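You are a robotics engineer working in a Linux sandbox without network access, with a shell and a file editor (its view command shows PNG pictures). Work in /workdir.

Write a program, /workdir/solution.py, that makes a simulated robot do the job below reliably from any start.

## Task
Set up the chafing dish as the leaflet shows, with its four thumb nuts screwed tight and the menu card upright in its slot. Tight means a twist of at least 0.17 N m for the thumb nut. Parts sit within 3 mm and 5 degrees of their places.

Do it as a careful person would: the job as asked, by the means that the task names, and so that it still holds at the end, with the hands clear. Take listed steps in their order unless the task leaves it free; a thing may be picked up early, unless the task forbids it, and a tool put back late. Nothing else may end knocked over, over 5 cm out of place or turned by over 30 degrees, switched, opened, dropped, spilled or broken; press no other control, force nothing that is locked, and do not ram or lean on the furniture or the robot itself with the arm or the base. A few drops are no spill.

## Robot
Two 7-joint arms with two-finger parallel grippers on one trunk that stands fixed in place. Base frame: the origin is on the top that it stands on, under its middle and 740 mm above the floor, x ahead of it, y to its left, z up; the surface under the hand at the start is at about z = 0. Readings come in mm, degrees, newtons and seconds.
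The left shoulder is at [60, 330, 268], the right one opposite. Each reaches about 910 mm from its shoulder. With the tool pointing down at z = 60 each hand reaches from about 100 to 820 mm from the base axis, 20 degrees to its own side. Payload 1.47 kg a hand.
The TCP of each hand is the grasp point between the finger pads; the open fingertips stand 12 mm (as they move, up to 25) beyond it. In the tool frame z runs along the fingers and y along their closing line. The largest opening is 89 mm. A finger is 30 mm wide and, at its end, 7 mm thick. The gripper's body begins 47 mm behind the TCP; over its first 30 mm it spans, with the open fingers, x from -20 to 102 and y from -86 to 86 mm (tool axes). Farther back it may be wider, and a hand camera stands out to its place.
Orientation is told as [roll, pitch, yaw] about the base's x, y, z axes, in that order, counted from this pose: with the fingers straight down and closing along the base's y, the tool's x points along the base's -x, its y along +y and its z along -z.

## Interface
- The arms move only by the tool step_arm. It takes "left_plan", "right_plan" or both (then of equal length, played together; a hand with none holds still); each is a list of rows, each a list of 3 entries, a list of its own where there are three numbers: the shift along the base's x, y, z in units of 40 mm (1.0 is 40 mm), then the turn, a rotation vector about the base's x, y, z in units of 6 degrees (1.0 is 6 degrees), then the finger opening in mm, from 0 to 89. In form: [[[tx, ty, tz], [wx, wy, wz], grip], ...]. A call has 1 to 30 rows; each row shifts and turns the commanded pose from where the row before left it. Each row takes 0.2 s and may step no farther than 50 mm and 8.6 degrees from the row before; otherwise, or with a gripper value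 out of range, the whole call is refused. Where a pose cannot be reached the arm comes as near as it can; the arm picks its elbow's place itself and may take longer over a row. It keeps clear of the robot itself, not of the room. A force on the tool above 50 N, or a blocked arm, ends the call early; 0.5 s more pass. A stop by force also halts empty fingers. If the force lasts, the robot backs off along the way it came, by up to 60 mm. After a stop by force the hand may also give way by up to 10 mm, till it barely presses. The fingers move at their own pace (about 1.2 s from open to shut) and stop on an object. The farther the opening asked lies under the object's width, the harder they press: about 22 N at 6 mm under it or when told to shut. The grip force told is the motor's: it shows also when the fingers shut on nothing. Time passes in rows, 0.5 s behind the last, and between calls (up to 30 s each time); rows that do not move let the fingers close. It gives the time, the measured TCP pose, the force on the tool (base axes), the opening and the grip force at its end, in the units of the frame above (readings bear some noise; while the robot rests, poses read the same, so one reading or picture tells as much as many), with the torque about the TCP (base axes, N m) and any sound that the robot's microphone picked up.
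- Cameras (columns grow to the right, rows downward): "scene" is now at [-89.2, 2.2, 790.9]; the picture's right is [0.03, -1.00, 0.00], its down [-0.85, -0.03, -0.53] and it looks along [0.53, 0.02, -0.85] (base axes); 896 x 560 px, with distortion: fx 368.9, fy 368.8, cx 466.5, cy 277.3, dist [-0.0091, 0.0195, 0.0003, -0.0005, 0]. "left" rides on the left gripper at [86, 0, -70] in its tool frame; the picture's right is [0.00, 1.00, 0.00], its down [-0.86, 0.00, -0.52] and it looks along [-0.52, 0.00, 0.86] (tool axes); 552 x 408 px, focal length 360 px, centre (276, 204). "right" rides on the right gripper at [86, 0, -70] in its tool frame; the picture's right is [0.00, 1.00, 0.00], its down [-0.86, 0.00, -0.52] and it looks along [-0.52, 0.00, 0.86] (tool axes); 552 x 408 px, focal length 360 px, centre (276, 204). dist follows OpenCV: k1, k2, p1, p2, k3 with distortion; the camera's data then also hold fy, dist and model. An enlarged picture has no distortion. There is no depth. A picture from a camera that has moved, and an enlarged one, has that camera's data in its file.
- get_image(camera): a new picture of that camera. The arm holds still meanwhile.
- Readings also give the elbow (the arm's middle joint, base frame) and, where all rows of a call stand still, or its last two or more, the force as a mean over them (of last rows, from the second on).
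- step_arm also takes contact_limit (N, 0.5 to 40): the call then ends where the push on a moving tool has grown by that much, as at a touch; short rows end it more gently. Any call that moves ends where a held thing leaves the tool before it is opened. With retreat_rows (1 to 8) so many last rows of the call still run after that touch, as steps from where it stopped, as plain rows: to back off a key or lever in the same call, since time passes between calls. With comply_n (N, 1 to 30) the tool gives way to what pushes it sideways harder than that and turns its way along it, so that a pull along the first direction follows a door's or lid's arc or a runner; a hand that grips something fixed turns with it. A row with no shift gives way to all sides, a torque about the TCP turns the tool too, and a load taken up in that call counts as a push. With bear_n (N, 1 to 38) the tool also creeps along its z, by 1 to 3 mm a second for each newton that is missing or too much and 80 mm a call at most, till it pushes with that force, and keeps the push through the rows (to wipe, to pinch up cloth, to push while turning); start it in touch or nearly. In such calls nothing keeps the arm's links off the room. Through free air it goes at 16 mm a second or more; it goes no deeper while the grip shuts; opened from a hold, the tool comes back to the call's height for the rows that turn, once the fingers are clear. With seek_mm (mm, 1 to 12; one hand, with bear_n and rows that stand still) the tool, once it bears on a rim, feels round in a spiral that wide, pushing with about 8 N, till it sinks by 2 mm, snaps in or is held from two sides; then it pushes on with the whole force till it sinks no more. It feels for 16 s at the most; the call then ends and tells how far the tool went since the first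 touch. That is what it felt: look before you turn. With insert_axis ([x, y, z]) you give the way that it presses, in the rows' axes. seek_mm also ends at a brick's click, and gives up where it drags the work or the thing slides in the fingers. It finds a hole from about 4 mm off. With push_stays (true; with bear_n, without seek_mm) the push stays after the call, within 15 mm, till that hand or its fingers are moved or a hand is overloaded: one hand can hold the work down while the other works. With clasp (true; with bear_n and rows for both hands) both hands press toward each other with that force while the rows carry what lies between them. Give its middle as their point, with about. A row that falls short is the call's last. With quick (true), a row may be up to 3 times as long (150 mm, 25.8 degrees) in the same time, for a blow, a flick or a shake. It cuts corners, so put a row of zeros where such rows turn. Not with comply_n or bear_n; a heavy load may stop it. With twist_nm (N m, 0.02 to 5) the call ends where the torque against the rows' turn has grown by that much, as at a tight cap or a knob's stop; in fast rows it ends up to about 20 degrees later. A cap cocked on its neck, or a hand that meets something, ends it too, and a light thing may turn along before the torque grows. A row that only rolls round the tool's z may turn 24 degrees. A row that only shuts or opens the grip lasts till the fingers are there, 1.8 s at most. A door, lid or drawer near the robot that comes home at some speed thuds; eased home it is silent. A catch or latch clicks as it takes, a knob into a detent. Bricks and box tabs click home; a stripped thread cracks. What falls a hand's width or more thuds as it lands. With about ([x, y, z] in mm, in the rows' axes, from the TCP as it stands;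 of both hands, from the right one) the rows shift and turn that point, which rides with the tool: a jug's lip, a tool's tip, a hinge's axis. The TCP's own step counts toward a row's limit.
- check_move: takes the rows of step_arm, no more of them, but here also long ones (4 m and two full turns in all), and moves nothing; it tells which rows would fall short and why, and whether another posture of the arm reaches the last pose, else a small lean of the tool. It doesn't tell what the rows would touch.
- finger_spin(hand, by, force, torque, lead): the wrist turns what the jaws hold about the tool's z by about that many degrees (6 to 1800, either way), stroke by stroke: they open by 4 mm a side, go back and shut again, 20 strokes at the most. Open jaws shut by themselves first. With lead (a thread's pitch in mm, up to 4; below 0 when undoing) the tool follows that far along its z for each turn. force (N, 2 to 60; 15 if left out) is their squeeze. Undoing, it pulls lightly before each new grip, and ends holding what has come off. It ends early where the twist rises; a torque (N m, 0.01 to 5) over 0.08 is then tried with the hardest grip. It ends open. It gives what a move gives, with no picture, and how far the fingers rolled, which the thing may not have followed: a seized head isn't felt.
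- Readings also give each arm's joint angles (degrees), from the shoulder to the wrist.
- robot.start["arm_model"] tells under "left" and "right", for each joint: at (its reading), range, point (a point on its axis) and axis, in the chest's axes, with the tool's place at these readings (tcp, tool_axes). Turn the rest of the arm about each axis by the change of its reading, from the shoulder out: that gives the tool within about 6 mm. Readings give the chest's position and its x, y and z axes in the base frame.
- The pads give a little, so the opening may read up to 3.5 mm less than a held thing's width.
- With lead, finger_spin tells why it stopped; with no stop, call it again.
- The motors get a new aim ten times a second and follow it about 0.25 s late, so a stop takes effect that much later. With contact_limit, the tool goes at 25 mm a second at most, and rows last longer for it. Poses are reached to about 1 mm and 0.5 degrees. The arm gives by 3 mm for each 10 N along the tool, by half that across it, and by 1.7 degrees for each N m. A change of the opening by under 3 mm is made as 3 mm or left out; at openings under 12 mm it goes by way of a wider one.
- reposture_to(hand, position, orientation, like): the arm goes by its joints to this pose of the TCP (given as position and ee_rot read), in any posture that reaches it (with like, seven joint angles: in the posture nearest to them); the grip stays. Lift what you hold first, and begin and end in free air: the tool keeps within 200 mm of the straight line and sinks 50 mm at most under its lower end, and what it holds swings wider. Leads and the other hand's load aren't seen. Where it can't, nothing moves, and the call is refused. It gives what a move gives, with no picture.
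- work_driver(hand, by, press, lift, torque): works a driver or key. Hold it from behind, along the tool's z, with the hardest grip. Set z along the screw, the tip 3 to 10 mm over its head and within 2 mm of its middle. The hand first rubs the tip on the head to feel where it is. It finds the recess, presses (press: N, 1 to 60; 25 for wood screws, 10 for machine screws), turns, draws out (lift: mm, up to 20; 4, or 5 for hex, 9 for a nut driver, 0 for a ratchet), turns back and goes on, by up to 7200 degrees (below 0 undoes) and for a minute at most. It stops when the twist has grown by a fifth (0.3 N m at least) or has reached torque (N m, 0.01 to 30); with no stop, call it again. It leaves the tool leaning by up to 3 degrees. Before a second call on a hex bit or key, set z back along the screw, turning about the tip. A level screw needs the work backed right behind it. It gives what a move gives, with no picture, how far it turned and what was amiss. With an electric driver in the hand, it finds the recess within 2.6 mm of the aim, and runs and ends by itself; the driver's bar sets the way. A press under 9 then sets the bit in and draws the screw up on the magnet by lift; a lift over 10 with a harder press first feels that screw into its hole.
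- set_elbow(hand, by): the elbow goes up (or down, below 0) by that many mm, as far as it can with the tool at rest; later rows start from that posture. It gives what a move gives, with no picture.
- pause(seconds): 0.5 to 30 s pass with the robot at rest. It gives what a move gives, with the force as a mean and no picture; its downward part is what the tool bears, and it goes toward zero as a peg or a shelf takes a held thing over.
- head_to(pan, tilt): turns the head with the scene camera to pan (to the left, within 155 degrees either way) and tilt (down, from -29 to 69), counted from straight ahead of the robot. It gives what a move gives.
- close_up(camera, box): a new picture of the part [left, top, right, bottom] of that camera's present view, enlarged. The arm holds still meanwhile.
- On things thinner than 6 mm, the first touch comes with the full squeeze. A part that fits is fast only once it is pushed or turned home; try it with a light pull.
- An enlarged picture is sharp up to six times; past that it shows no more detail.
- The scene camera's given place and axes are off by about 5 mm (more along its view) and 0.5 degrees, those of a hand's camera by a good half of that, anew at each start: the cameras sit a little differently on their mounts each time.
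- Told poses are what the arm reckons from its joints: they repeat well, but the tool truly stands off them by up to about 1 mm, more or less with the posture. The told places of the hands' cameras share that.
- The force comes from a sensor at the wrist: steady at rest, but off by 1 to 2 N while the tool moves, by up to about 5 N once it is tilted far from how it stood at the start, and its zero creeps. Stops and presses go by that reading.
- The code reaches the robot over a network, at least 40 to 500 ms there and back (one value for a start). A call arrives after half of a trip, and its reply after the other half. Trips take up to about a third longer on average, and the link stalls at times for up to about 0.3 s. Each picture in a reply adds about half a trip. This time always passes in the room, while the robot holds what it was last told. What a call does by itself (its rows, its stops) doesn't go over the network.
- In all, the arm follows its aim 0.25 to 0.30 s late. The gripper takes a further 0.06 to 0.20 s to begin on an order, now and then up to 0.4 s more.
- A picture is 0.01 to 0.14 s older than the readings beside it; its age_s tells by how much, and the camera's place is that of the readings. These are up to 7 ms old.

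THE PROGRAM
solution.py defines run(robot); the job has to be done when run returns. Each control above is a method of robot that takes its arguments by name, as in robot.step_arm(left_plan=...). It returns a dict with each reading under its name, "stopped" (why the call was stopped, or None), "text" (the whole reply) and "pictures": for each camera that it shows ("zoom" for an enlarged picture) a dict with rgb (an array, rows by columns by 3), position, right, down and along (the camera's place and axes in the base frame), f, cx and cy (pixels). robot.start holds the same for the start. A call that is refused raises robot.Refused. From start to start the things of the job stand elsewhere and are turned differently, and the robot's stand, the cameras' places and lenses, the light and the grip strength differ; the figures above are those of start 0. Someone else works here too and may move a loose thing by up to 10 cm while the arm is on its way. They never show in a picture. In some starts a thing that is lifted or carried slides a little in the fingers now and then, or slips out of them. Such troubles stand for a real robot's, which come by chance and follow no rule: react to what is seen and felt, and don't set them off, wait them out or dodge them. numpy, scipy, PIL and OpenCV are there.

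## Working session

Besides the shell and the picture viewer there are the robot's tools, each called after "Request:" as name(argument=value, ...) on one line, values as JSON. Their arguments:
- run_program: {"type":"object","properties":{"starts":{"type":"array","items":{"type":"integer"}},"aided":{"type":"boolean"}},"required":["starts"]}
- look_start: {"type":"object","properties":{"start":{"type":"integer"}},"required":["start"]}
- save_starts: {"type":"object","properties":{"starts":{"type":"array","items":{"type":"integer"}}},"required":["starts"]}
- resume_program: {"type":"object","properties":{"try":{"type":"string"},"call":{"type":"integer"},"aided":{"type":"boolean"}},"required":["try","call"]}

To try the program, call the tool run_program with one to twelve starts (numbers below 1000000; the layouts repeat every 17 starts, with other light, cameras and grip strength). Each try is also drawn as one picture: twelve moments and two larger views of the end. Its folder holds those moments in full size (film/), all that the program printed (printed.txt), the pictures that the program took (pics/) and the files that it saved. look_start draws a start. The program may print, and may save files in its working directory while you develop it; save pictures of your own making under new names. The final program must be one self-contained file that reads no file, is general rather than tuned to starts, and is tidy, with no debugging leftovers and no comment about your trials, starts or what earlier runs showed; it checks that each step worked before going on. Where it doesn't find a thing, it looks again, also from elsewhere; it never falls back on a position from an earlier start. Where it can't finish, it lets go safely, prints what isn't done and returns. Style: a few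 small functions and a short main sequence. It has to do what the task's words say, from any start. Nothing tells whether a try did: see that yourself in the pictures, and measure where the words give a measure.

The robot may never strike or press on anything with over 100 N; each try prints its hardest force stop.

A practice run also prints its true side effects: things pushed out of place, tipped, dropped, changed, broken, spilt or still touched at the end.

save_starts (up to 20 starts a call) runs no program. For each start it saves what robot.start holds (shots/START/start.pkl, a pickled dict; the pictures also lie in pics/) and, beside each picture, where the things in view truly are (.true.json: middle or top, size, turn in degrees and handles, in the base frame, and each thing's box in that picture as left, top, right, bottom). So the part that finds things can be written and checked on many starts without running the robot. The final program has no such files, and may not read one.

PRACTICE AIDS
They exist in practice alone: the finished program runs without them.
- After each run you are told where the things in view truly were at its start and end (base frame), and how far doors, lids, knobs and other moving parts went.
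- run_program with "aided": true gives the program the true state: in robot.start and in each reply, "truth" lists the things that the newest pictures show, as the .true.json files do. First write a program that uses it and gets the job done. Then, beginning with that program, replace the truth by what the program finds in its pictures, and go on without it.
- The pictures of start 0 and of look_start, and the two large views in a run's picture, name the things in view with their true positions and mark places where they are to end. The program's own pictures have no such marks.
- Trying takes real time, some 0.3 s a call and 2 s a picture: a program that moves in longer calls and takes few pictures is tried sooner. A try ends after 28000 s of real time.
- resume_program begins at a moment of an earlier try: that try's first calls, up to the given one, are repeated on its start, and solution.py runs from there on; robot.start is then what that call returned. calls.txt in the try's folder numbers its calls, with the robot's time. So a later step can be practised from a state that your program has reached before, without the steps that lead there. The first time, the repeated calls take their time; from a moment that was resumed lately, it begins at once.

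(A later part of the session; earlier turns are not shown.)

View /workdir/v/a.png

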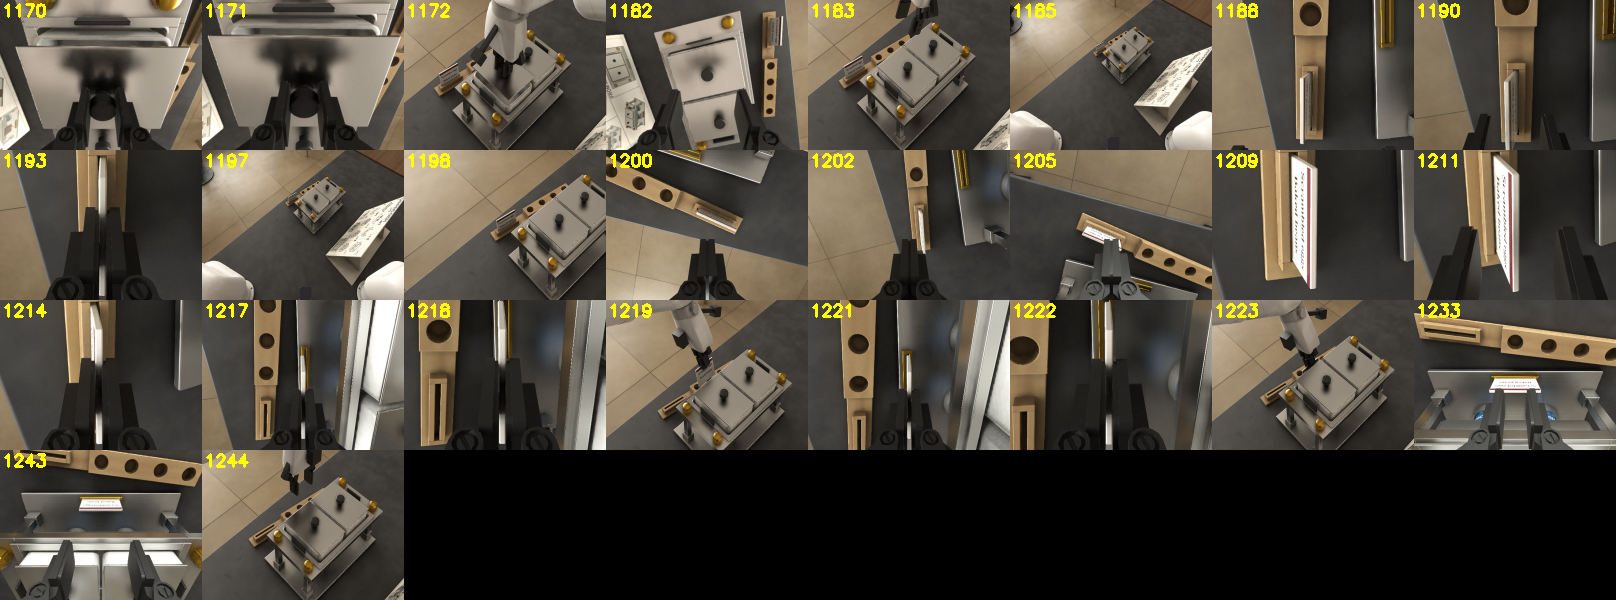

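```bash
cd /workdir && ls && wc -l src/* && cat build.sh && cat sub.py && cat devsol.py && cat dev.py
```

```text
__pycache__
aid.py
asm.py
build.sh
cal0.pkl
cnt.py
core.py
dev.py
devsol.py
dv.py
e1.py
ev.sh
exp.py
fake.py
fr.py
fr2.py
fr3.py
grid.py
hits.py
kin.py
lay.py
layouts.pkl
lg.sh
ll.sh
log.txt
meas.py
meas2.py
mo.py
mont.py
nl.py
nt.py
ov
pics
pm.py
pn.py
prog.py
qs.py
rec.py
rk.py
runs
shots
sl.py
solution.py
src
src_ctx5a
src_ctx7
src_ctx9
start0
sub.py
sv.py
t1.py
t2.py
t3.py
t4.py
t5.py
tr.py
tune.py
tv.py
v
   72 src/a_geometry.py
  248 src/b_parts.py
  245 src/c_vision.py
  120 src/d_reach.py
  199 src/e_robot.py
  284 src/f_finding.py
  392 src/g_handling.py
  211 src/h_steps.py
   54 src/i_job.py
 1825 total
cd /workdir; cat src/[a-z]_*.py > prog.py
def sub(f,a,b):
    f=f if '.' in f else __import__('glob').glob(f'/workdir/src/{f}_*.py')[0]
    s=open(f).read(); assert s.count(a)==1,(f,a,s.count(a)); open(f,'w').write(s.replace(a,b))
def between(f,a,b,new):
    """replace from the start of a up to the start of b"""
    f=f if '.' in f else __import__('glob').glob(f'/workdir/src/{f}_*.py')[0]
    s=open(f).read(); assert s.count(a)==1,(f,a,s.count(a)); i=s.index(a); j=s.index(b,i+1) if b else len(s); open(f,'w').write(s[:i]+new+s[j:])
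import sys; sys.path.insert(0,'/workdir')
import dev
def run(robot):
    if dev.start() in (0,104): dev.SKIP[:]=['nut']
    else: dev.nospin(); dev.DROP.update(dish=.6,lid=.6,pan=.7,nut=.6)
    dev.full()(robot)
"""dev harness: logging proxy, overlays, state pickles"""
import sys,time,pickle,os,traceback,importlib
import numpy as np, cv2
import prog as P
np.set_printoptions(precision=2,suppress=True,linewidth=200)
LOG=None; N=[0]; TRUTH={}
def log(*a):
    global LOG
    if LOG is None: LOG=open('log.txt','w')
    print(*a,file=LOG,flush=True)
def fmt(T):
    e=P.Rotation.from_matrix(T[:3,:3]).as_euler('xyz',degrees=True)
    return '(%.1f %.1f %.1f|%.1f %.1f %.1f)'%(*T[:3,3],*e)
class Proxy:
    def __init__(s,robot): s.r=robot; s.start=robot.start; s.Refused=robot.Refused; s.t0=time.time(); s.keep(robot.start)
    def keep(s,r):
        for t in r.get('truth') or []:
            if isinstance(t,dict): TRUTH.setdefault('last',[]).append(t)
    def __getattr__(s,name):
        def f(**k):
            N[0]+=1; d={}
            for a,v in k.items():
                if a.endswith('_plan'):
                    v2=np.array([r[0]+r[1] for r in v]).sum(0)*[40,40,40,6,6,6]; d[a[0]]=f'{len(v)}x{v2.round(1)} g{v[-1][2]:.0f}'
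                elif a in('like','orientation','position','box'): d[a[:3]]=np.round(v).astype(int).tolist()
                else: d[a]=v
            head=f'#{N[0]} {name} '+' '.join(f'{a}={v}' for a,v in d.items())
            try: r=getattr(s.r,name)(**k)
            except s.r.Refused as e: log(head,'REFUSED',e); raise
            h=k.get('hand') or ('left' if 'left_plan' in k else 'right' if 'right_plan' in k else None)
            TRUTH['last']=[]; s.keep(r)
            if h:
                extra=[l for l in r['text'].split('\n') if not any(l.startswith(p) for p in('time','left_','right_','chest','head pan','truth'))]
                if 'leant' in r['text']: log('== LEANT',r['text'].split('leant')[1].split('\n')[0])
                log(head,f"\n     t{r.get('time')}/{time.time()-s.t0:.0f}",r.get(h+'_position'),r.get(h+'_ee_rot'),'F',r.get(h+'_force'),'M',r.get(h+'_wrist_torque'),'gap',r.get(h+'_finger_gap'),r.get(h+'_finger_force'),*extra)
            else: log(head)
            return r
        return f
def draw(im,pic,parts,col,solids=()):
    for u,v in pic.edges(parts,solids)[1]:
        if abs(u)<5000 and abs(v)<5000: cv2.circle(im,(int((u-.5)*16),int((v-.5)*16)),14,col,-1,cv2.LINE_AA,4)
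_init=P.Picture.__init__
def init(s,data,*a,**k):
    _init(s,data,*a,**k); s.im=data['rgb'][:,:,::-1].copy(); s.n=N[0]; s.args=({k:v for k,v in data.items()},a); s.truth=TRUTH.get('last') or []
P.Picture.__init__=init
_refit=P.refit; SAVE=[True]
_fit=P.fit; LAST=[None]
def fit(*a,**k):
    LAST[0]=_fit(*a,**k); LAST.append(LAST[0]); return LAST[0]
P.fit=fit
def near(part,truth):
    c=P.apply(P.inv(part.pose),part.corners); c=P.apply(part.pose,(c.min(0)+c.max(0))/2)
    t=[a for a in truth if a.get('name','').endswith(part.kind.name)]
    if not t: return ''
    a=min(t,key=lambda a:P.norm(c-a['centre'])); per=part.kind.period or 1
    return f"err{(c-a['centre']).round(1)} yaw{(P.heading(part.pose[:3,0])-a['yaw']+per/2)%per-per/2:.1f} tilt{a['tilt']}"
def refit(cell,parts,pictures,*a,**k):
    before=[p.moved(P.EYE) for p in parts]; t=time.time()
    if SAVE[0]:
        os.makedirs('o',exist_ok=True)
        if SAVE[0]=='all': pickle.dump(dict(parts=pack(before),others=pack([p for p in cell.parts if p not in parts]),pics=[p.args for p in pictures],a=a,k=k),open(f'o/{N[0]:04d}_{parts[0].kind.name.split()[-1]}.pkl','wb'))
    del LAST[1:]; r=_refit(cell,parts,pictures,*a,**k); f=max(LAST[1:],key=P.QUALITY)
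    after=[p.moved(f.move) for p in before]
    log('   fit',parts[0].kind.name,len(parts),'OK' if r else 'FAIL',f'q{f.quality:.2f} n{f.count}',fmt(after[0].pose),'d',after[0].pose[:3,3]-before[0].pose[:3,3],P.turn_between(P.EYE,f.move),near(after[0],pictures[-1].truth),f'{time.time()-t:.1f}s',*(['mount',fmt(f.mount)] if 'mount_spread' in k else []))
    if SAVE[0]:
        for pic in pictures:
            draw(pic.im,pic,after,(0,0,255) if r else (255,0,255),cell.solids(but=parts)); cv2.imwrite(f'o/{pic.n:04d}.jpg',pic.im)
    return r
P.refit=refit
KINDS={k.name:k for k in vars(P).values() if isinstance(k,P.Kind)}
KINDS.update(junk=P.NUT,leaflet=P.EASELS[0],tipped=P.EASELS[1])
def pack(parts): return [dict(vars(p),kind='tipped' if p.kind is P.EASELS[1] else p.kind.name,base=parts.index(p.base) if p.base in parts else None) for p in parts]
def unpack(ps):
    out=[P.Part(KINDS[p['kind']],p['pose']) for p in ps]
    for q,p in zip(out,ps):
        vars(q).update({k:v for k,v in p.items() if k not in('kind','base','seated')})
        if p.get('base') is not None: q.base=out[p['base']]
    return out
def save(cell,name):
    os.makedirs('s',exist_ok=True)
    d=dict(parts=pack(cell.parts),mount=cell.mount,head=cell.head,state={k:v for k,v in cell.state.items() if k not in('pictures','truth')},n=N[0],
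      arms=[(a.mount,a.opening,cell.parts.index(a.load) if a.load else None,a.carried,a.width) for a in cell.arms],extra={k:v for k,v in vars(cell).items() if k not in('robot','state','parts','arms','mount','head')})
    pickle.dump(d,open(f's/{name}.pkl','wb')); log('== SAVED',name,'at call',N[0])
class Fake:
    Refused=Exception
def load(robot,path):
    d=pickle.load(open(path if path[0]=='/' else '/workdir/runs/'+path,'rb'))
    if robot is None: robot=Fake(); robot.start=d['state']
    cell=P.Cell.__new__(P.Cell); cell.robot=robot; cell.state={**d['state'],**robot.start}; cell.parts=unpack(d['parts']); cell.mount,cell.head=d['mount'],d['head']
    vars(cell).update(d.get('extra',{}))
    cell.arms=[P.Arm(cell,n) for n in P.SIDES]; N[0]=d['n']
    for a,(m,o,l,c,*w) in zip(cell.arms,d['arms']): a.width=(w or [0])[0]; a.mount,a.opening,a.load,a.carried=m,o,None if l is None else cell.parts[l],c
    return cell
def guard(fn):
    def run(robot):
        try: fn(Proxy(robot))
        except Exception as e:
            log(traceback.format_exc()); print('EXC',repr(e))
    return run
def resume(robot):
    """loads the saved state whose time is that of robot.start"""
    import glob
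    k=os.getcwd().split('_start')[-1].split('_')[0]
    best=None
    for f in sorted(glob.glob(f'/workdir/runs/*_start{k}/s/*.pkl'),reverse=True):
        st=pickle.load(open(f,'rb'))['state']
        e=sum(abs(np.array(st[h+'_joint angles'])-robot.start[h+'_joint angles']).sum() for h in P.SIDES)+abs(st['time']-robot.start['time'])*.2
        if best is None or e<best[0]: best=e,f
    log('resume',best); return load(robot,best[1])

_plan=P.plan_move
def plan_move(cell,parts,goal,*a,**k):
    t=time.time(); plan=_plan(cell,parts,goal,*a,**k)
    if plan: log('== PLAN',plan.part.kind.name,plan.arm.name,round(plan.cost),fmt(plan.hold.grasp@P.DOWN),plan.joints.round(),round(time.time()-t,1))
    else: log('== NO PLAN',parts[0].kind.name,fmt(goal),round(time.time()-t,1))
    return plan
P.plan_move=plan_move
_detect=P.detect
def detect(cell,group,picture,area,*a,**k):
    t=time.time(); r=_detect(cell,group,picture,area,*a,**k)
    log('   detect',group[0].kind.name,np.round(area),[fmt(T) for T in r[:4]],f'{time.time()-t:.1f}s')
    if SAVE[0]:
        os.makedirs('o',exist_ok=True)
        for T in r: draw(picture.im,picture,[p.moved(T) for p in group],(0,255,0))
        cv2.imwrite(f'o/{picture.n:04d}.jpg',picture.im)
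        if SAVE[0]=='all': pickle.dump(dict(parts=pack(group),others=pack(cell.parts),pics=[picture.args],a=(area,*a),k=k),open(f'o/{picture.n:04d}_detect.pkl','wb'))
    return r
P.detect=detect

def _print(*a): log('== PRINT',*a)
SKIP=[]; DROP={}; RNG=[None]
def short(kind): return kind.name.split()[-1]
def job(cell,until=None):
    RNG[0]=np.random.default_rng(int(abs(sum(cell.state['left_joint angles']))*1000+time.time())%99999); skipped=[]; last=None
    while True:
        seat=next((s for s in P.open_seats(cell) if short(s.kind) not in SKIP and not any(k is s.kind and P.distance(T,s.pose)<9 for k,T in skipped)),None)
        if not seat or seat.kind is until: break
        if seat.kind is not last: P.clear_hands(cell); save(cell,short(seat.kind)); last=seat.kind
        try: P.fill(cell,seat); log('== DONE',seat.kind.name,'call',N[0],'t',cell.state['time'])
        except P.Trouble as e:
            log('== FAILED',e); print('FAILED',e); save(cell,'failed')
            if not DROP or short(seat.kind) not in('can','nut','lid','card'): break
            P.clear_hands(cell); skipped.append((seat.kind,seat.pose))
            bad=[p for p in cell.of(seat.kind) if p.lost] or P.loose_parts(cell,seat.kind)[:1]
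            for p in bad:
                p.lost=False; p.kind=P.Kind('junk',p.kind.size,0,p.kind.edges,p.kind.solids,p.kind.hulls); KINDS['junk']=p.kind
    P.clear_hands(cell)
def full(until=None):
    @guard
    def run(robot):
        P.print=_print; SAVE[0]='all'; cell=P.Cell(robot); P.get_ready(cell); save(cell,"ready"); P.persist(cell,P.set_tray); job(cell,until)
    return run
def resumed(until=None):
    @guard
    def run(robot):
        P.print=_print; SAVE[0]='all'; job(resume(robot),until)
    return run

_carry=P.carry; DROPPED=[]
def carry(arm,goal,rise):
    """lets go of the load somewhere on its way, to practise recovery"""
    part=arm.load
    if part not in DROPPED and P.distance(part.pose,goal)>120:
        DROPPED.append(part)
        if RNG[0].random()<DROP.get(short(part.kind),0):
            path=[arm.joints]+arm.route(P.way_over(arm,goal,rise)[1])
            dense=np.vstack([np.linspace(a,b,int(abs(a-b)[:6].max()/1.5)+2) for a,b in zip(path,path[1:])]); i=RNG[0].integers(len(dense))
            if i>2: arm.travel(dense[i])
            d=(P.link_frames(arm.side,dense[min(i+5,len(dense)-1)])[7]-arm.tool)[:3,3]/4/40
            arm.cell.call('step_arm',**{arm.name+'_plan':[[d.tolist(),[0,0,0],min(89,arm.width+14)]]*4})
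            arm.cell.call('step_arm',**{arm.name+'_plan':[[[0,0,0],[0,0,0],0]]}); part.pose=arm.tool@arm.carried
            log('== INJECT',part.kind.name,fmt(part.pose)); raise P.Trouble('injected drop')
    return _carry(arm,goal,rise)
P.carry=carry
def truths(kind,pics):
    return sorted({(tuple(a['centre']),a['yaw'],a['tilt']) for p in pics for a in p.truth if a.get('name','').endswith(kind.name)})
_any=P.search_anyhow; PICS=[None]
def search_anyhow(kind,pictures,point,*a):
    PICS[0]=pictures; return _any(kind,pictures,point,*a)
P.search_anyhow=search_anyhow
_make=P.make_out
def make_out(cell,part,point):
    t=time.time(); r=_make(cell,part,point); pics=PICS[0]; seen=r and P.Part(part.kind,r[1])
    log('== MAKE',part.kind.name,point.round(),len(pics)-1,*([f'q{r[0]:.2f}',seen.middle.round(1),f'lean{P.lean(r[1]):.0f}'] if r else ['NONE']),'truth',min(truths(part.kind,pics),key=lambda a:P.norm(a[0]-(seen.middle if r else point)),default=None),f'{time.time()-t:.0f}s')
    pickle.dump(dict(parts=pack([part]),others=pack([p for p in cell.parts if p is not part]),pics=[p.args for p in pics],a=(point,),truth=truths(part.kind,pics)),open(f'o/{pics[0].n:04d}_make.pkl','wb'))
    for pic in pics:
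        if r: draw(pic.im,pic,[seen],(0,0,255),cell.solids(but=[part]))
        cv2.imwrite(f'o/{pic.n:04d}.jpg',pic.im)
    return r
P.make_out=make_out
_places=P.changed_places
def changed_places(cell,part,picture):
    r=_places(cell,part,picture); log('== PLACES',part.kind.name,'lost' if part.lost else 'doubted',part.middle.round(),[p.round().astype(int).tolist() for p in r],'truth',[t for t in truths(part.kind,[picture]) if not any(P.norm(p.middle-t[0])<9 for p in cell.of(part.kind) if p is not part)])
    im=picture.im.copy(); im[P.differences(cell.before,picture),2]=255; os.makedirs('o',exist_ok=True); cv2.imwrite(f'o/{picture.n:04d}.jpg',im)
    pickle.dump(dict(parts=pack([part]),others=pack([p for p in cell.parts if p is not part]),pics=[cell.before.args,picture.args]),open(f'o/{picture.n:04d}_diff.pkl','wb'))
    return r
P.changed_places=changed_places

_check=P.check_load
def check_load(arm,more=()):
    before=arm.load.moved(P.EYE); pics=[]; look=arm.look; head=arm.cell.look
    def spy(*a): pics.append(look(*a)); return pics[-1]
    def spy2(*a): pics.append(head(*a)); return pics[-1]
    arm.look=spy; arm.cell.look=spy2; ok=False
    try: _check(arm,more); ok=True
    finally:
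        del arm.look, arm.cell.look
        if len(pics)>1:
            pics+=more
            part=arm.load; solids=arm.cell.solids(but=[part]); fs=[_fit([part],[pic],np.full(6,.01),solids=solids,reach=1) for pic in pics]
            log('   load',part.kind.name,'OK' if ok else 'FAIL',*[f'q{f.quality:.2f} n{f.count}' for f in fs],fmt(part.pose),'d',(part.pose[:3,3]-before.pose[:3,3]).round(1),P.turn_between(before.pose,part.pose).round(1),near(part,pics[0].truth+pics[1].truth),f'vs{P.lean(part.pose):.0f}')
            for pic in pics: draw(pic.im,pic,[part],(0,0,255) if ok else (255,0,255),solids); cv2.imwrite(f'o/{pic.n:04d}.jpg',pic.im)
            pickle.dump(dict(parts=pack([before]),others=pack([p for p in arm.cell.parts if p is not part]),pics=[pic.args for pic in pics],a=([1.5,.3,5,2,6,2],),k=dict(axes=P.finger_axes(arm),reach=8),truth=truths(part.kind,pics)),open(f'o/{pics[0].n:04d}_load.pkl','wb'))
P.check_load=check_load

def nospin():
    """nuts are only set on their studs"""
    P.spin_tight=lambda arm,seat:None; _inspect=P.inspect
    P.inspect=lambda arm,seat,part:_inspect(arm,P.Seat(P.NUT,seat.base,seat.local@P.pose(z=5),4,2) if part.kind is P.NUT else seat,part)
def start(): return int(os.getcwd().split('_start')[-1].split('_')[0])
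```

```bash
cd /workdir && cat src/a_* src/b_*
```

```text
"""Sets up the chafing dish in the leaflet's order.

Parts are found by fitting their edges in the pictures, carried along paths that are checked against
a model of the table, set down by touch and then looked at again. Units: mm, degrees, newtons.
"""
from contextlib import suppress
from dataclasses import dataclass, field
from itertools import product
from operator import attrgetter, itemgetter

import cv2
import numpy as np
from scipy.ndimage import gaussian_filter1d
from scipy.spatial.transform import Rotation


class Trouble(Exception):
    """A step didn't work out."""


# ---------------------------------------------------------------- poses

EYE = np.eye(4)
DOWN = np.diag([-1.0, 1, -1, 1])
CORNERS = list(product((-1, 1), (-1, 1)))
inv, norm = np.linalg.inv, np.linalg.norm


def pose(x=0, y=0, z=0, yaw=0, pitch=0, roll=0):
    T = np.eye(4)
    T[:3, :3] = Rotation.from_euler("xyz", [roll, pitch, yaw], degrees=True).as_matrix()
    T[:3, 3] = x, y, z
    return T


def from_axes(x, y, z, origin):
    T = np.eye(4)
    T[:3] = np.transpose([x, y, z, origin])
    return T


def from_twist(twist):
    return from_axes(*cv2.Rodrigues(np.radians(twist[3:]))[0].T, twist[:3])


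def apply(T, points):
    return np.asarray(points) @ T[:3, :3].T + T[:3, 3]


def shifted(T, x=0, y=0, z=0):
    T = T.copy()
    T[:3, 3] += x, y, z
    return T


def turn_between(A, B):
    """The rotation vector, in base axes, that turns pose A into pose B."""
    return np.degrees(cv2.Rodrigues(B[:3, :3] @ A[:3, :3].T)[0].ravel())


def distance(A, B):
    return norm(A[:3, 3] - B[:3, 3])


def heading(vector):
    return np.degrees(np.arctan2(vector[1], vector[0]))


def lean(T):
    return np.degrees(np.arccos(np.clip(T[2, 2], -1, 1)))


# ---------------------------------------------------------------- the kit

GREY, YELLOW = 0, 1


def edge_rows(points, tangents, sign, channel):
    """Edge samples; sign tells whether the inside is higher (1) or lower (-1) in the channel, or either (0)."""
    tangents = tangents / norm(tangents, axis=1)[:, None]
    return np.c_[points, tangents, np.full(len(points), sign), np.full(len(points), channel)]


def outline(corners, count, sign, channel=GREY):
    """Samples spread evenly round a polygon that runs anticlockwise as the camera sees it."""
    sides = np.roll(corners, -1, 0) - corners
    lengths = norm(sides, axis=1)
    along = (np.arange(count) + 0.5) / count * lengths.sum()
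    i = np.searchsorted(lengths.cumsum(), along)
    part = 1 - (lengths.cumsum()[i] - along) / lengths[i]
    return edge_rows(corners[i] + part[:, None] * sides[i], sides[i], sign, channel)


def oblong(width, depth, z, x=0, y=0):
    return np.array([[x + a * width / 2, y + b * depth / 2, z] for a, b in ((-1, -1), (1, -1), (1, 1), (-1, 1))])


def slim_outline(width, depth, z, sign, channel=GREY, y=0):
    """Samples round a slim oblong, with enough of them on its ends."""
    return outline(oblong(2 * depth, depth, z, y=y), 24, sign, channel) * np.r_[width / depth / 2, np.ones(7)]


def circle(radius, z, x=0, y=0):
    a = np.radians(np.arange(0, 360, 10))
    return np.c_[x + radius * np.cos(a), y + radius * np.sin(a), np.full(len(a), z)]


def rounded(width, depth, z, radius):
    ring = circle(radius, z)
    return ring + np.sign(ring.round(6)) * [width / 2 - radius, depth / 2 - radius, 0]


def block(width, depth, foot, top, x=0, y=0, frame=EYE):
    return frame @ pose(x, y, (foot + top) / 2), np.array([width, depth, top - foot]) / 2


def disc(radius, foot, top, x=0):
    return [block(1.9 * radius, 1.1 * radius, foot, top, frame=pose(x, yaw=yaw)) for yaw in (0, 60, 120)]


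def walls(width, depth, thick, foot, top, x=0, y=0):
    return ([block(thick, depth, foot, top, x + s * (width - thick) / 2, y) for s in (-1, 1)]
            + [block(width, thick, foot, top, x, y + s * (depth - thick) / 2) for s in (-1, 1)])


@dataclass(eq=False)
class Hold:
    """A way to take a part: the tool's pose in the part's frame, and the width between the pads."""
    grasp: np.ndarray
    width: float
    cost: float


@dataclass(eq=False)
class Kind:
    name: str
    size: float
    period: int                                     # it looks the same after this turn; 0 if round
    edges: list
    solids: list
    hulls: list = field(default_factory=list)       # convex bodies seen by their silhouettes
    holds: list = field(default_factory=list)
    drags: list = field(default_factory=list)       # holds for sliding it along
    twins: list = field(default_factory=list)       # poses in which it looks nearly the same
    topples: int = 40                               # the most that it may lean after a fall
    berth: float = 14                               # the fingers open by this much more than its width
    droop: float = 0                                # how far its free end may sag in the fingers
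    vague: float = 1                                # its true edges may lie this far from the ones given
    tint: float = -1                                # the least yellowness of its middle

    @property
    def box(self):
        """The middle and the half sizes of a box round it."""
        corners = Part(self, EYE).corners
        return (corners.min(0) + corners.max(0)) / 2, np.ptp(corners, axis=0) / 2

    @property
    def span(self):
        return 2 * norm(self.box[1])


@dataclass(eq=False)
class Part:
    kind: Kind
    pose: np.ndarray
    base: "Part" = None                             # the part that it sits in or on
    lost: bool = False
    nudges: int = 0

    @property
    def root(self):
        return self.base.root if self.base else self

    @property
    def solids(self):
        return [(self.pose @ frame, half) for frame, half in self.kind.solids]

    @property
    def corners(self):
        return np.vstack([apply(frame, list(product(*zip(-half, half)))) for frame, half in self.solids])

    @property
    def middle(self):
        return apply(self.pose, self.kind.box[0])

    def moved(self, move):
        return Part(self.kind, move @ self.pose)


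def turns_of(kind):
    """The turns about its upright axis after which a part looks the same."""
    return range(0, 360, kind.period or 15)


def nearest_like(kind, T, near):
    """Of the poses in which a part looks as it does at T, the one that is turned least from `near`."""
    return min((T @ pose(yaw=yaw) for yaw in turns_of(kind)), key=lambda like: norm(turn_between(like, near)))


def fingertip(gap):
    """How far the fingertips stand beyond the TCP at this opening."""
    return np.sqrt(55 ** 2 - (gap / 2 - 9) ** 2) - 30


def pad_reach(tilt):
    """How far a tilted pad reaches under its middle."""
    return 15 * (abs(np.cos(np.radians(tilt))) + abs(np.sin(np.radians(tilt))))


def hold_at(pads, width, cost):
    return Hold(pads @ DOWN @ pose(z=15 - fingertip(width)), width, cost)


def from_above(x, y, low, yaw, width, cost=0):
    """Holds at several tilts, in which the fingers reach down to the level `low`."""
    return [hold_at(pose(x, y, low + pad_reach(tilt), yaw, tilt), width, cost + 0.8 * abs(tilt))
            for tilt in range(-48, 49, 12)]


def all_round(low, width, step=15, cost=0):
    return [hold for yaw in range(0, 360, step) for hold in from_above(0, 0, low, yaw, width, cost)]


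def both_ways(x, y, low, yaw, width, cost=0):
    return [hold for s in (-1, 1) for flip in (0, 180) for hold in from_above(s * x, s * y, low, yaw + flip, width, cost)]


def slanted(levels, tilt, width):
    """Holds that keep the fingers off the table when the part lies on its +x side."""
    return [hold_at(pose(min(0, width / 2 - 1 - pad_reach(tilt)), 0, z, 0, tilt + more) @ pose(yaw=flip), width,
                    45 + 4 * i + abs(more) / 2)
            for i, z in enumerate(levels) for more in (0, -8, 8) for flip in (0, 180)]


SOCKETS = [(137 * a, 60 * b) for a, b in CORNERS]
BOARD = pose(roll=60) @ pose(y=151.5)
FLANGE = outline(oblong(236, 166, 46), 140, 1)

TRAY = Kind(
    "burner tray", 310, 360,
    edges=[outline(oblong(310, 202, 12, y=-11), 144, 1), slim_outline(80, 12.8, 24, 1, YELLOW, -102)]
    + [outline(oblong(16.6, 16.6, 34, x, y), 8, -1) for x, y in SOCKETS]
    + [outline(circle(30.5, 24, x), 12, -1) for x in (-55, 55)],
    solids=[block(310, 202, 0, 12, y=-11)] + walls(80, 12.8, 4, 12, 24, y=-102)
    + [wall for x, y in SOCKETS for wall in walls(24.6, 24.6, 4, 12, 34, x, y)],
    drags=both_ways(0, 0, 14, 90, 56), twins=[pose(y=-22, yaw=180)])
CAN = Kind(
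    "fuel can", 58, 0,
    edges=[outline(circle(27.75, 39.8), 36, 0), outline(circle(29.4, 4.5), 32, -1, YELLOW),
           outline(circle(29.4, 35), 32, 1, YELLOW)],
    solids=disc(29, 0, 40),
    holds=all_round(17, 58) + slanted([4], -135, 58) + slanted([21], -90, 58), topples=180)
LEG = Kind(
    "leg", 60, 90,
    edges=[outline(oblong(15.7, 15.7, 100), 20, 0)],
    hulls=[(np.r_[oblong(15.8, 15.8, 0), oblong(15.8, 15.8, 100)], 40, 0, GREY),
           (np.r_[circle(3.1, 104), circle(3.1, 120.2), circle(2.1, 121.2)], 12, 0, GREY)],
    solids=[block(16, 16, 0, 100), block(6, 6, 100, 121)],
    holds=all_round(64, 16, 90) + all_round(79, 16, 90, 6) + slanted([80, 95, 62], -45, 16)
    + slanted([50, 25, 75], -90, 16),
    twins=[pose(yaw=30), pose(yaw=60)], topples=120)
FRAME = Kind(
    "pan frame", 306, 180,
    edges=[outline(oblong(306, 178, 12), 160, 1), outline(oblong(223, 153, 12), 120, -1)]
    + [outline(circle(3.9, 12, x, y), 8, -1) for x, y in SOCKETS],
    solids=[block(41.5, 178, 0, 12, x=s * 132.25) for s in (-1, 1)]
    + [block(223, 12.5, 0, 12, y=s * 82.75) for s in (-1, 1)],
    holds=[hold for (low, cost), off in product(((-8, 0), (0.7, 4)), (0, -12, 12))
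           for hold in both_ways(132.25, off, low, 90, 41.5, cost + 2 * abs(off))
           + both_ways(off, 82.75, low, 0, 12.5, cost + 2 * abs(off) + 50)],
    drags=[hold for off in (0, -30, 30, -60, 60) for hold in both_ways(132.25, off, 3, 90, 41.5, abs(off) / 6)])
NUT = Kind(
    "thumb nut", 25, 0,
    edges=[],
    hulls=[(np.r_[circle(12.3, 0), circle(12.3, 13), circle(10, 16.8), circle(3, 20)], 32, 1, YELLOW)],
    solids=disc(12.5, 0, 19),
    holds=all_round(2.5, 24.5) + slanted([18], -45, 24.5) + slanted([-2.5], -135, 24.5)
    + slanted([7], -90, 24.5), topples=180, tint=0.33)
PAN = Kind(
    "water pan", 236, 180,
    edges=[FLANGE[abs(FLANGE[:, 1]) > 26], outline(rounded(215.4, 145.4, 46, 5), 100, -1)],
    solids=walls(220, 150, 3, 0, 43) + walls(236, 166, 11, 43, 46) + [block(220, 150, 0, 3)]
    + [block(4, 50, 46, 70, x=s * 116) for s in (-1, 1)],
    holds=both_ways(116, 0, 48, 90, 4),
    drags=both_ways(116, 0, 48, 90, 4) + both_ways(0, 77.5, 34, 0, 11, 10), droop=70)
DISH = Kind(
    "food dish", 138, 180,
    edges=[outline(rounded(95, 131, 63.5, 7), 56, -1)],
    hulls=[(np.r_[rounded(99, 135, 4, 9), rounded(101.5, 137.5, 63.5, 10)], 72, 1, GREY)],
    solids=walls(102, 138, 3.5, 0, 64) + [block(102, 138, 0, 3)],
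    holds=both_ways(49, 0, 46, 90, 4) + both_ways(0, 67, 46, 0, 4, 30)
    + [hold for a, b in CORNERS for hold in from_above(49 * a, 43 * b, 46, 90 * b, 4, 8)],
    drags=both_ways(0, 67, 50, 0, 4))
LID = Kind(
    "dish lid", 138, 180,
    edges=[outline(oblong(100, 138, 10.5), 72, 1)],
    hulls=[(np.r_[circle(12, 20), circle(12, 30)], 20, -1, GREY)],
    solids=[block(100, 138, 8, 11), block(90, 126, 0, 8)] + disc(12, 11, 31),
    holds=all_round(14, 24), drags=all_round(14, 24))
CARD = Kind(
    "menu card", 70, 180,
    edges=[slim_outline(69, 4, 55, 1)],
    hulls=[(np.r_[oblong(70, 4, 0), oblong(70, 4, 55)], 48, 1, GREY)],
    solids=[block(70, 4, 0, 55)],
    holds=all_round(43, 4, 180) + all_round(46, 4, 180, 10) + all_round(49, 4, 180, 30), berth=30)
RACK = Kind(
    "rack", 320, 360,
    edges=[outline(oblong(190, 36, 25, x=-75), 60, 1), outline(oblong(130, 36, 5, x=85), 40, 1)],
    solids=[block(320, 36, 0, 5, x=-10), block(190, 36, 5, 25, x=-75), block(86, 18, 5, 17, x=95)],
    twins=[pose(-150, yaw=180)])
EASEL, TIPPED_EASEL = EASELS = [Kind(
    "leaflet", 426, 360,
    edges=[outline(apply(T @ BOARD, oblong(426, 304, 0)), 72, 1), outline(apply(T, oblong(426, 192, 3, y=96.5)), 48, 1)],
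    solids=[block(426, 304, -3, 0, frame=T @ BOARD), block(426, 192, 0, 3, y=96.5, frame=T)],
    vague=6) for T in (pose(y=-96.5), pose(y=-132, roll=-98.9) @ pose(y=-193))]

IN_RACK = [Part(CARD, pose(95, 0, 5))] + [Part(LEG, pose(-50 * i, 0, 5)) for i in range(4)]
KIT = {TRAY: 1, RACK: 1, FRAME: 1, PAN: 1, DISH: 2, LID: 2, CAN: 2, NUT: 4}
```

```bash
cd /workdir && cat src/c_*
```

```text
# ---------------------------------------------------------------- seeing

ON_TABLE = np.array([30, 30, 0.01, 0.01, 0.01, 15])
NEAR = np.array([3, 3, 0.01, 0.01, 0.01, 1])
STILL = NEAR / 3
ROUGH = np.array([30, 30, 4, 0.5, 0.5, 15])
ANY_WAY = np.array([15, 15, 15, 10, 10, 10])
FIXED = np.full(6, 1e-4)
QUALITY = attrgetter("quality")


def blocked(points, eye, solids):
    """Which points are hidden from the eye by these boxes."""
    if not solids:
        return np.zeros(len(points), bool)
    frames, half = np.array([s[0] for s in solids]), np.array([s[1] for s in solids])[..., None] - 0.6
    back = frames[:, :3, :3].transpose(0, 2, 1)
    start, ray = back @ (points.T - frames[:, :3, 3:]), back @ (eye - points).T + 1e-9
    a, b = (-half - start) / ray, (half - start) / ray
    enter, leave = np.minimum(a, b).max(1), np.maximum(a, b).min(1)
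    return ((enter < leave) & (enter > 0) & (enter < 1)).any(0)


class Picture:
    """An undistorted picture, as a grey and a yellowness channel, with its camera."""

    def __init__(self, data, mount=EYE, fingers=()):
        self.told = from_axes(data["right"], data["down"], data["along"], data["position"])
        self.pose = self.told @ mount
        self.f, self.centre = data["f"], np.array([data["cx"], data["cy"]])
        self.fingers = list(fingers)
        rgb = data["rgb"].astype("f")
        smooth = cv2.GaussianBlur(rgb, (0, 0), 1)
        warm, blue = smooth[..., :2].mean(2), smooth[..., 2]
        self.channels = np.array([rgb.mean(2), (warm - blue) / (warm + blue + 12)])
        self.size = np.array(rgb.shape[1::-1])

    def project(self, points):
        local = (points - self.pose[:3, 3]) @ self.pose[:3, :3]
        return local[..., :2] / np.maximum(local[..., 2:], 1) * self.f + self.centre

    def scale(self, points):
        """Pixels to the mm at these points."""
        return self.f / np.maximum((points - self.pose[:3, 3]) @ self.pose[:3, 2], 1)

    def sightline(self, pixel, levels):
        """The points at these levels that show at the pixel."""
        ray = self.pose[:3, :3] @ np.r_[(pixel - self.centre) / self.f, 1]
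        return self.pose[:3, 3] + np.outer((levels - self.pose[2, 3]) / ray[2], ray)

    def inside(self, pixels, rim=4):
        return ((pixels > rim) & (pixels < self.size - rim)).all(-1)

    def tint(self, part):
        """The yellowness of the picture where the part's middle is."""
        pixels = self.project((part.corners + 2 * part.corners.mean(0)) / 3).astype(int).clip(0, self.size - 1)
        return np.median(self.channels[YELLOW, pixels[:, 1], pixels[:, 0]])

    def edges(self, parts, solids=()):
        """The parts' unhidden edge samples: points, pixels, inward normals in the picture, signs, channels."""
        eye, samples = self.pose[:3, 3], []
        for part in parts:
            T, rows = part.pose, np.vstack(part.kind.edges or [np.zeros((0, 8))])
            rows = [rows[~blocked(apply(T, rows[:, :3]), eye, part.solids)]]
            for corners, count, sign, channel in part.kind.hulls:
                order = cv2.convexHull(self.project(apply(T, corners)).astype("f"), clockwise=True, returnPoints=False)
                rows.append(outline(corners[order.ravel()], count, sign, channel))
            rows = np.vstack(rows)
            rows[:, :3], rows[:, 3:6] = apply(T, rows[:, :3]), rows[:, 3:6] @ T[:3, :3].T
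            rows[:, 6] *= np.where((T[2, 3] > 6) & (rows[:, 7] == GREY), 0.25, 1)
            others = [solid for other in parts if other is not part for solid in other.solids]
            samples.append(rows[~blocked(rows[:, :3], eye, self.fingers + list(solids) + others)])
        rows = np.vstack(samples)
        pixels = self.project(rows[:, :3])
        along = self.project(rows[:, :3] + rows[:, 3:6]) - pixels
        normals = along[:, ::-1] * [1, -1] / (norm(along, axis=1)[:, None] + 1e-9)
        return rows[:, :3], pixels, normals, rows[:, 6], rows[:, 7].astype(int)

    def match(self, parts, reach, solids):
        """For each edge sample in view: how far (mm) along its normal the picture shows an edge, if at all."""
        sample = self.edges(parts, solids)
        points, pixels, normals, signs, channels = [a[self.inside(sample[1])] for a in sample]
        if not len(points):
            return points, normals, np.zeros(0), np.zeros(0, bool)
        scale = self.scale(points)
        span = np.clip(reach * scale, 2, 45)[:, None]
        steps = np.arange(-int(span.max() + 3), int(span.max() + 3) + 0.1, 0.5)
        sideways = normals[:, ::-1] * [-1, 1]
        profile = np.zeros((len(points), len(steps)))
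        for aside, channel in product((-3, -1.5, 0, 1.5, 3), set(channels)):
            grid = (pixels + aside * sideways - 0.5)[:, None] + steps[:, None] * normals[:, None]
            values = cv2.remap(self.channels[channel], grid.astype("f"), None, cv2.INTER_LINEAR,
                               borderMode=cv2.BORDER_REPLICATE)
            profile += values * (channels == channel)[:, None] / 5
        slope = 2 * gaussian_filter1d(profile, 1.6, axis=1, order=1)
        slope = slope * signs[:, None] + abs(slope) * (1 - abs(signs[:, None]))
        strength = slope / np.where(channels[:, None] == GREY, 0.03 * (profile + 25), 0.008)
        peak = (slope >= np.roll(slope, 1, 1)) & (slope >= np.roll(slope, -1, 1)) & (abs(steps) <= span)
        merit = peak * (strength > 1) * np.sqrt(np.maximum(slope, 0)) * np.exp(-(steps / span) ** 2)
        i, k = np.arange(len(points)), merit.argmax(1).clip(1, len(steps) - 2)
        before, at, after = slope[i, k - 1], slope[i, k], slope[i, k + 1]
        offset = steps[k] + 0.25 * (before - after) / np.minimum(before - 2 * at + after, -1e-9)
        return points, normals, offset / scale, merit[i, k] > 0

    def direction_maps(self, slack, ignored=()):
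        """Edge strength within `slack` pixels, for each channel: 16 directions, then 16 of either sign."""
        maps = []
        for image, floor in ((np.log(self.channels[GREY] + 15), 0.035), (self.channels[YELLOW], 0.02)):
            gy, gx = np.gradient(cv2.GaussianBlur(image, (0, 0), max(0.8, slack / 3)))
            size = np.hypot(gx, gy) + 1e-9
            weight = size ** 2 / (size ** 2 + (floor / max(1, slack / 3)) ** 2)
            kernel = np.ones((2 * round(slack) + 1,) * 2, "u1")
            signed = []
            for a in np.arange(16) * np.pi / 8:
                facing = ((gx * float(np.cos(a)) + gy * float(np.sin(a))) / size - 0.7).clip(0) / 0.3
                near = cv2.dilate((255 * facing * weight).astype("u1"), kernel)
                signed.append(cv2.blur(near, kernel.shape))
            maps += signed + [np.maximum(signed[k], signed[k - 8]) for k in range(16)]
        blind = np.pad(np.zeros(self.size[::-1] - 2, "u1"), 1, constant_values=1)
        for corners in ignored:
            cv2.fillConvexPoly(blind, cv2.convexHull(self.project(corners).astype("i4")), 1)
        return np.where(blind, np.uint8(60), maps)


@dataclass
class Fit:
    move: np.ndarray
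    quality: float                                  # the share of the edge samples in view that the pictures show
    count: int
    mount: np.ndarray


def fit(parts, pictures, spread=ON_TABLE, axes=None, solids=(), reach=6, mount_spread=FIXED):
    """The move, of about `spread` along and about `axes`, that lays the parts' edges on the pictures' edges."""
    axes = pose(*parts[0].pose[:3, 3]) if axes is None else axes
    move, mount = EYE, inv(pictures[0].told) @ pictures[0].pose
    prior, x = 1.0 / np.r_[spread, mount_spread] ** 2, np.zeros(12)
    if not parts[0].kind.period and lean(parts[0].pose) < 45:
        prior[5] = 1e6
    for span in np.geomspace(reach, parts[0].kind.vague, 7):
        rows, misses, hits, ways = [], [], [], []
        for picture in pictures:
            points, normals, offset, found = picture.match([p.moved(move) for p in parts], span, solids)
            hits.append(found & (abs(offset) < np.maximum(0.7 * span, 1.1 / picture.scale(points))))
            seen = apply(inv(picture.pose), points)
            pull = np.c_[normals, -(normals * seen[:, :2]).sum(1) / seen[:, 2]]
            push = pull @ picture.pose[:3, :3].T @ axes[:3, :3]
            arm = apply(inv(axes), points) - x[:3]
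            ways.append(push[:, :2] / (norm(push[:, :2], axis=1)[:, None] + 1e-9))
            rows.append(np.c_[push, np.radians(np.cross(arm, push)), -pull, -np.radians(np.cross(seen, pull))][found])
            misses.append(offset[found])
        J, miss, step = np.vstack(rows), np.concatenate(misses), np.zeros(12)
        for softness in (1, 0.5, 0.3, 0.3):
            weight = 2 / (1 + ((miss - J @ step) / (softness * span)) ** 2) ** 2
            step = np.linalg.solve(J.T * weight @ J + np.diag(prior), J.T @ (weight * miss) - prior * x)
        x += step
        move = axes @ from_twist(x[:6]) @ inv(axes)
        if mount_spread is not FIXED:
            for picture in pictures:
                picture.pose = picture.told @ mount @ from_twist(x[6:])
    hits, ways = np.concatenate(hits), np.vstack(ways)
    worst = np.linalg.eigvals(np.linalg.solve(ways.T @ ways + 3 * np.eye(2), ways.T * hits @ ways + 1.2 * np.eye(2))).real
    return Fit(move, min(hits.sum() / (len(hits) + 3), 1.6 * worst.min()), len(hits), mount @ from_twist(x[6:]))


def best_fit(best, parts, starts, enough, *arguments):
    """The best of a first fit and those begun at these moves, which are tried until one is good enough."""
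    for start in starts:
        if best.quality < enough:
            found = fit([part.moved(start) for part in parts], *arguments)
            found.move = found.move @ start
            best = max(best, found, key=QUALITY)
    return best


def likeness(picture, maps, parts, shifts):
    """How well the picture's edges suit the parts, for each of the shifts."""
    points, _, normals, signs, channels = [a[::1 + len(a) // 80] for a in picture.edges(parts)]
    way = np.round(np.arctan2(normals[:, 1], normals[:, 0]) * 8 / np.pi + 8 * (signs < 0)).astype(int) % 16
    seen, moves = apply(inv(picture.pose), points).astype("f"), (shifts @ picture.pose[:3, :3]).astype("f")
    x, y, z = seen.T[:, None] + moves.T[..., None]
    u, v = [(a / z.clip(1) * picture.f + int(centre)).clip(0, int(size) - 1).astype(int)
            for a, centre, size in zip((x, y), picture.centre, picture.size)]
    return maps[32 * channels + 16 * (abs(signs) < 1) + way, v, u].sum(1) / (len(points) + 3)


def search(parts, picture, area, count, ignored=()):
    """The likeliest places for a group of parts, given at the origin, within area = (x0, x1, y0, y1)."""
    kind = parts[0].kind
    step = np.clip(kind.size / 25, 2, 10)
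    middle = np.array([np.mean(area[:2]), np.mean(area[2:]), 0])
    maps = picture.direction_maps(np.clip(0.6 * step * picture.scale(middle), 1, 9), ignored)
    period = kind.period if lean(parts[0].pose) < 1 else 360
    tile = np.arange(-15, 16) * step
    shifts = np.array(list(product(tile, tile, [0])))
    found, best = [], []
    for x, y in product(*[np.arange(low + tile[-1], high + tile[-1], 31 * step) for low, high in (area[:2], area[2:])]):
        if picture.inside(picture.project(apply(pose(x, y), tile[-1] * oblong(2, 2, 0))), -60).any():
            for yaw in np.arange(0, period or 1, np.degrees(2 * step / kind.size)):
                score = likeness(picture, maps, [part.moved(pose(x, y, 0, yaw)) for part in parts], shifts)
                found += [(score[i], x + shifts[i, 0], y + shifts[i, 1], yaw) for i in np.argsort(score)[:-40:-1]]
    for _, x, y, yaw in sorted(found, reverse=True)[:3000]:
        if len(best) < count and all(np.hypot(x - a, y - b) > step + 10 or 4 < abs(yaw - c) < period - 4
                                     for a, b, c in best):
            best.append((x, y, yaw))
    return [pose(x, y, 0, yaw) @ twin for x, y, yaw in best for twin in [EYE] + kind.twins]


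def attitudes(kind):
    """Turns that cover the ways in which a fallen part may lie."""
    step = np.clip(1500 / kind.span, 8, 20)
    for tilt in np.linspace(0, kind.topples, round(kind.topples / step) + 1):
        spins = kind.period if kind.topples < 90 or not tilt else 0
        for towards in np.linspace(0, 360, int(360 * np.sin(np.radians(tilt)) / step) + 1, endpoint=False):
            for spin in np.arange(0, spins or 1, step):
                yield pose(yaw=towards, pitch=tilt) @ pose(yaw=spin)


def search_anyhow(kind, pictures, point, count=16):
    """The likeliest poses of a part that lies anyhow on the first picture's line of sight to the point."""
    first, step, centred = pictures[0], max(2.2, kind.span / 30), pose(*-kind.box[0])
    along = first.sightline(first.project(point), np.arange(5, 190, 0.8 * step)) - point
    across = step * np.array(list(product(range(-10, 11), repeat=2))) @ first.pose[:3, :2].T
    maps = [picture.direction_maps(np.clip(0.8 * step * picture.scale(point), 1, 12)) for picture in pictures]
    found, best = [], []
    for turn in attitudes(kind):
        part = Part(kind, pose(*point) @ turn @ centred)
        shifts = (across[np.argsort(likeness(first, maps[0], [part], across))[-10:], None] + along).reshape(-1, 3)
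        score = sum(likeness(picture, one, [part], shifts) for picture, one in zip(pictures, maps))
        score *= part.corners[:, 2].min() + shifts[:, 2] > -1.5 * step
        found.append((score.max(), shifted(part.pose, *shifts[score.argmax()])))
    for _, T in sorted(found, key=lambda pair: -pair[0])[:20 * count]:
        corners = Part(kind, T).corners
        if len(best) < count and all(abs(corners - Part(kind, other).corners).max() > 2.5 * step for other in best):
            best.append(T)
    return [T @ twin for T in best for twin in [EYE] + kind.twins]


def differences(before, after):
    """Where two pictures from the same place differ."""
    grey = np.log((after.channels[GREY] + 20) / (before.channels[GREY] + 20))
    change = abs(grey - np.median(grey)) + 2 * abs(after.channels[YELLOW] - before.channels[YELLOW])
    return cv2.GaussianBlur(change, (0, 0), 1.5) > 0.2
```

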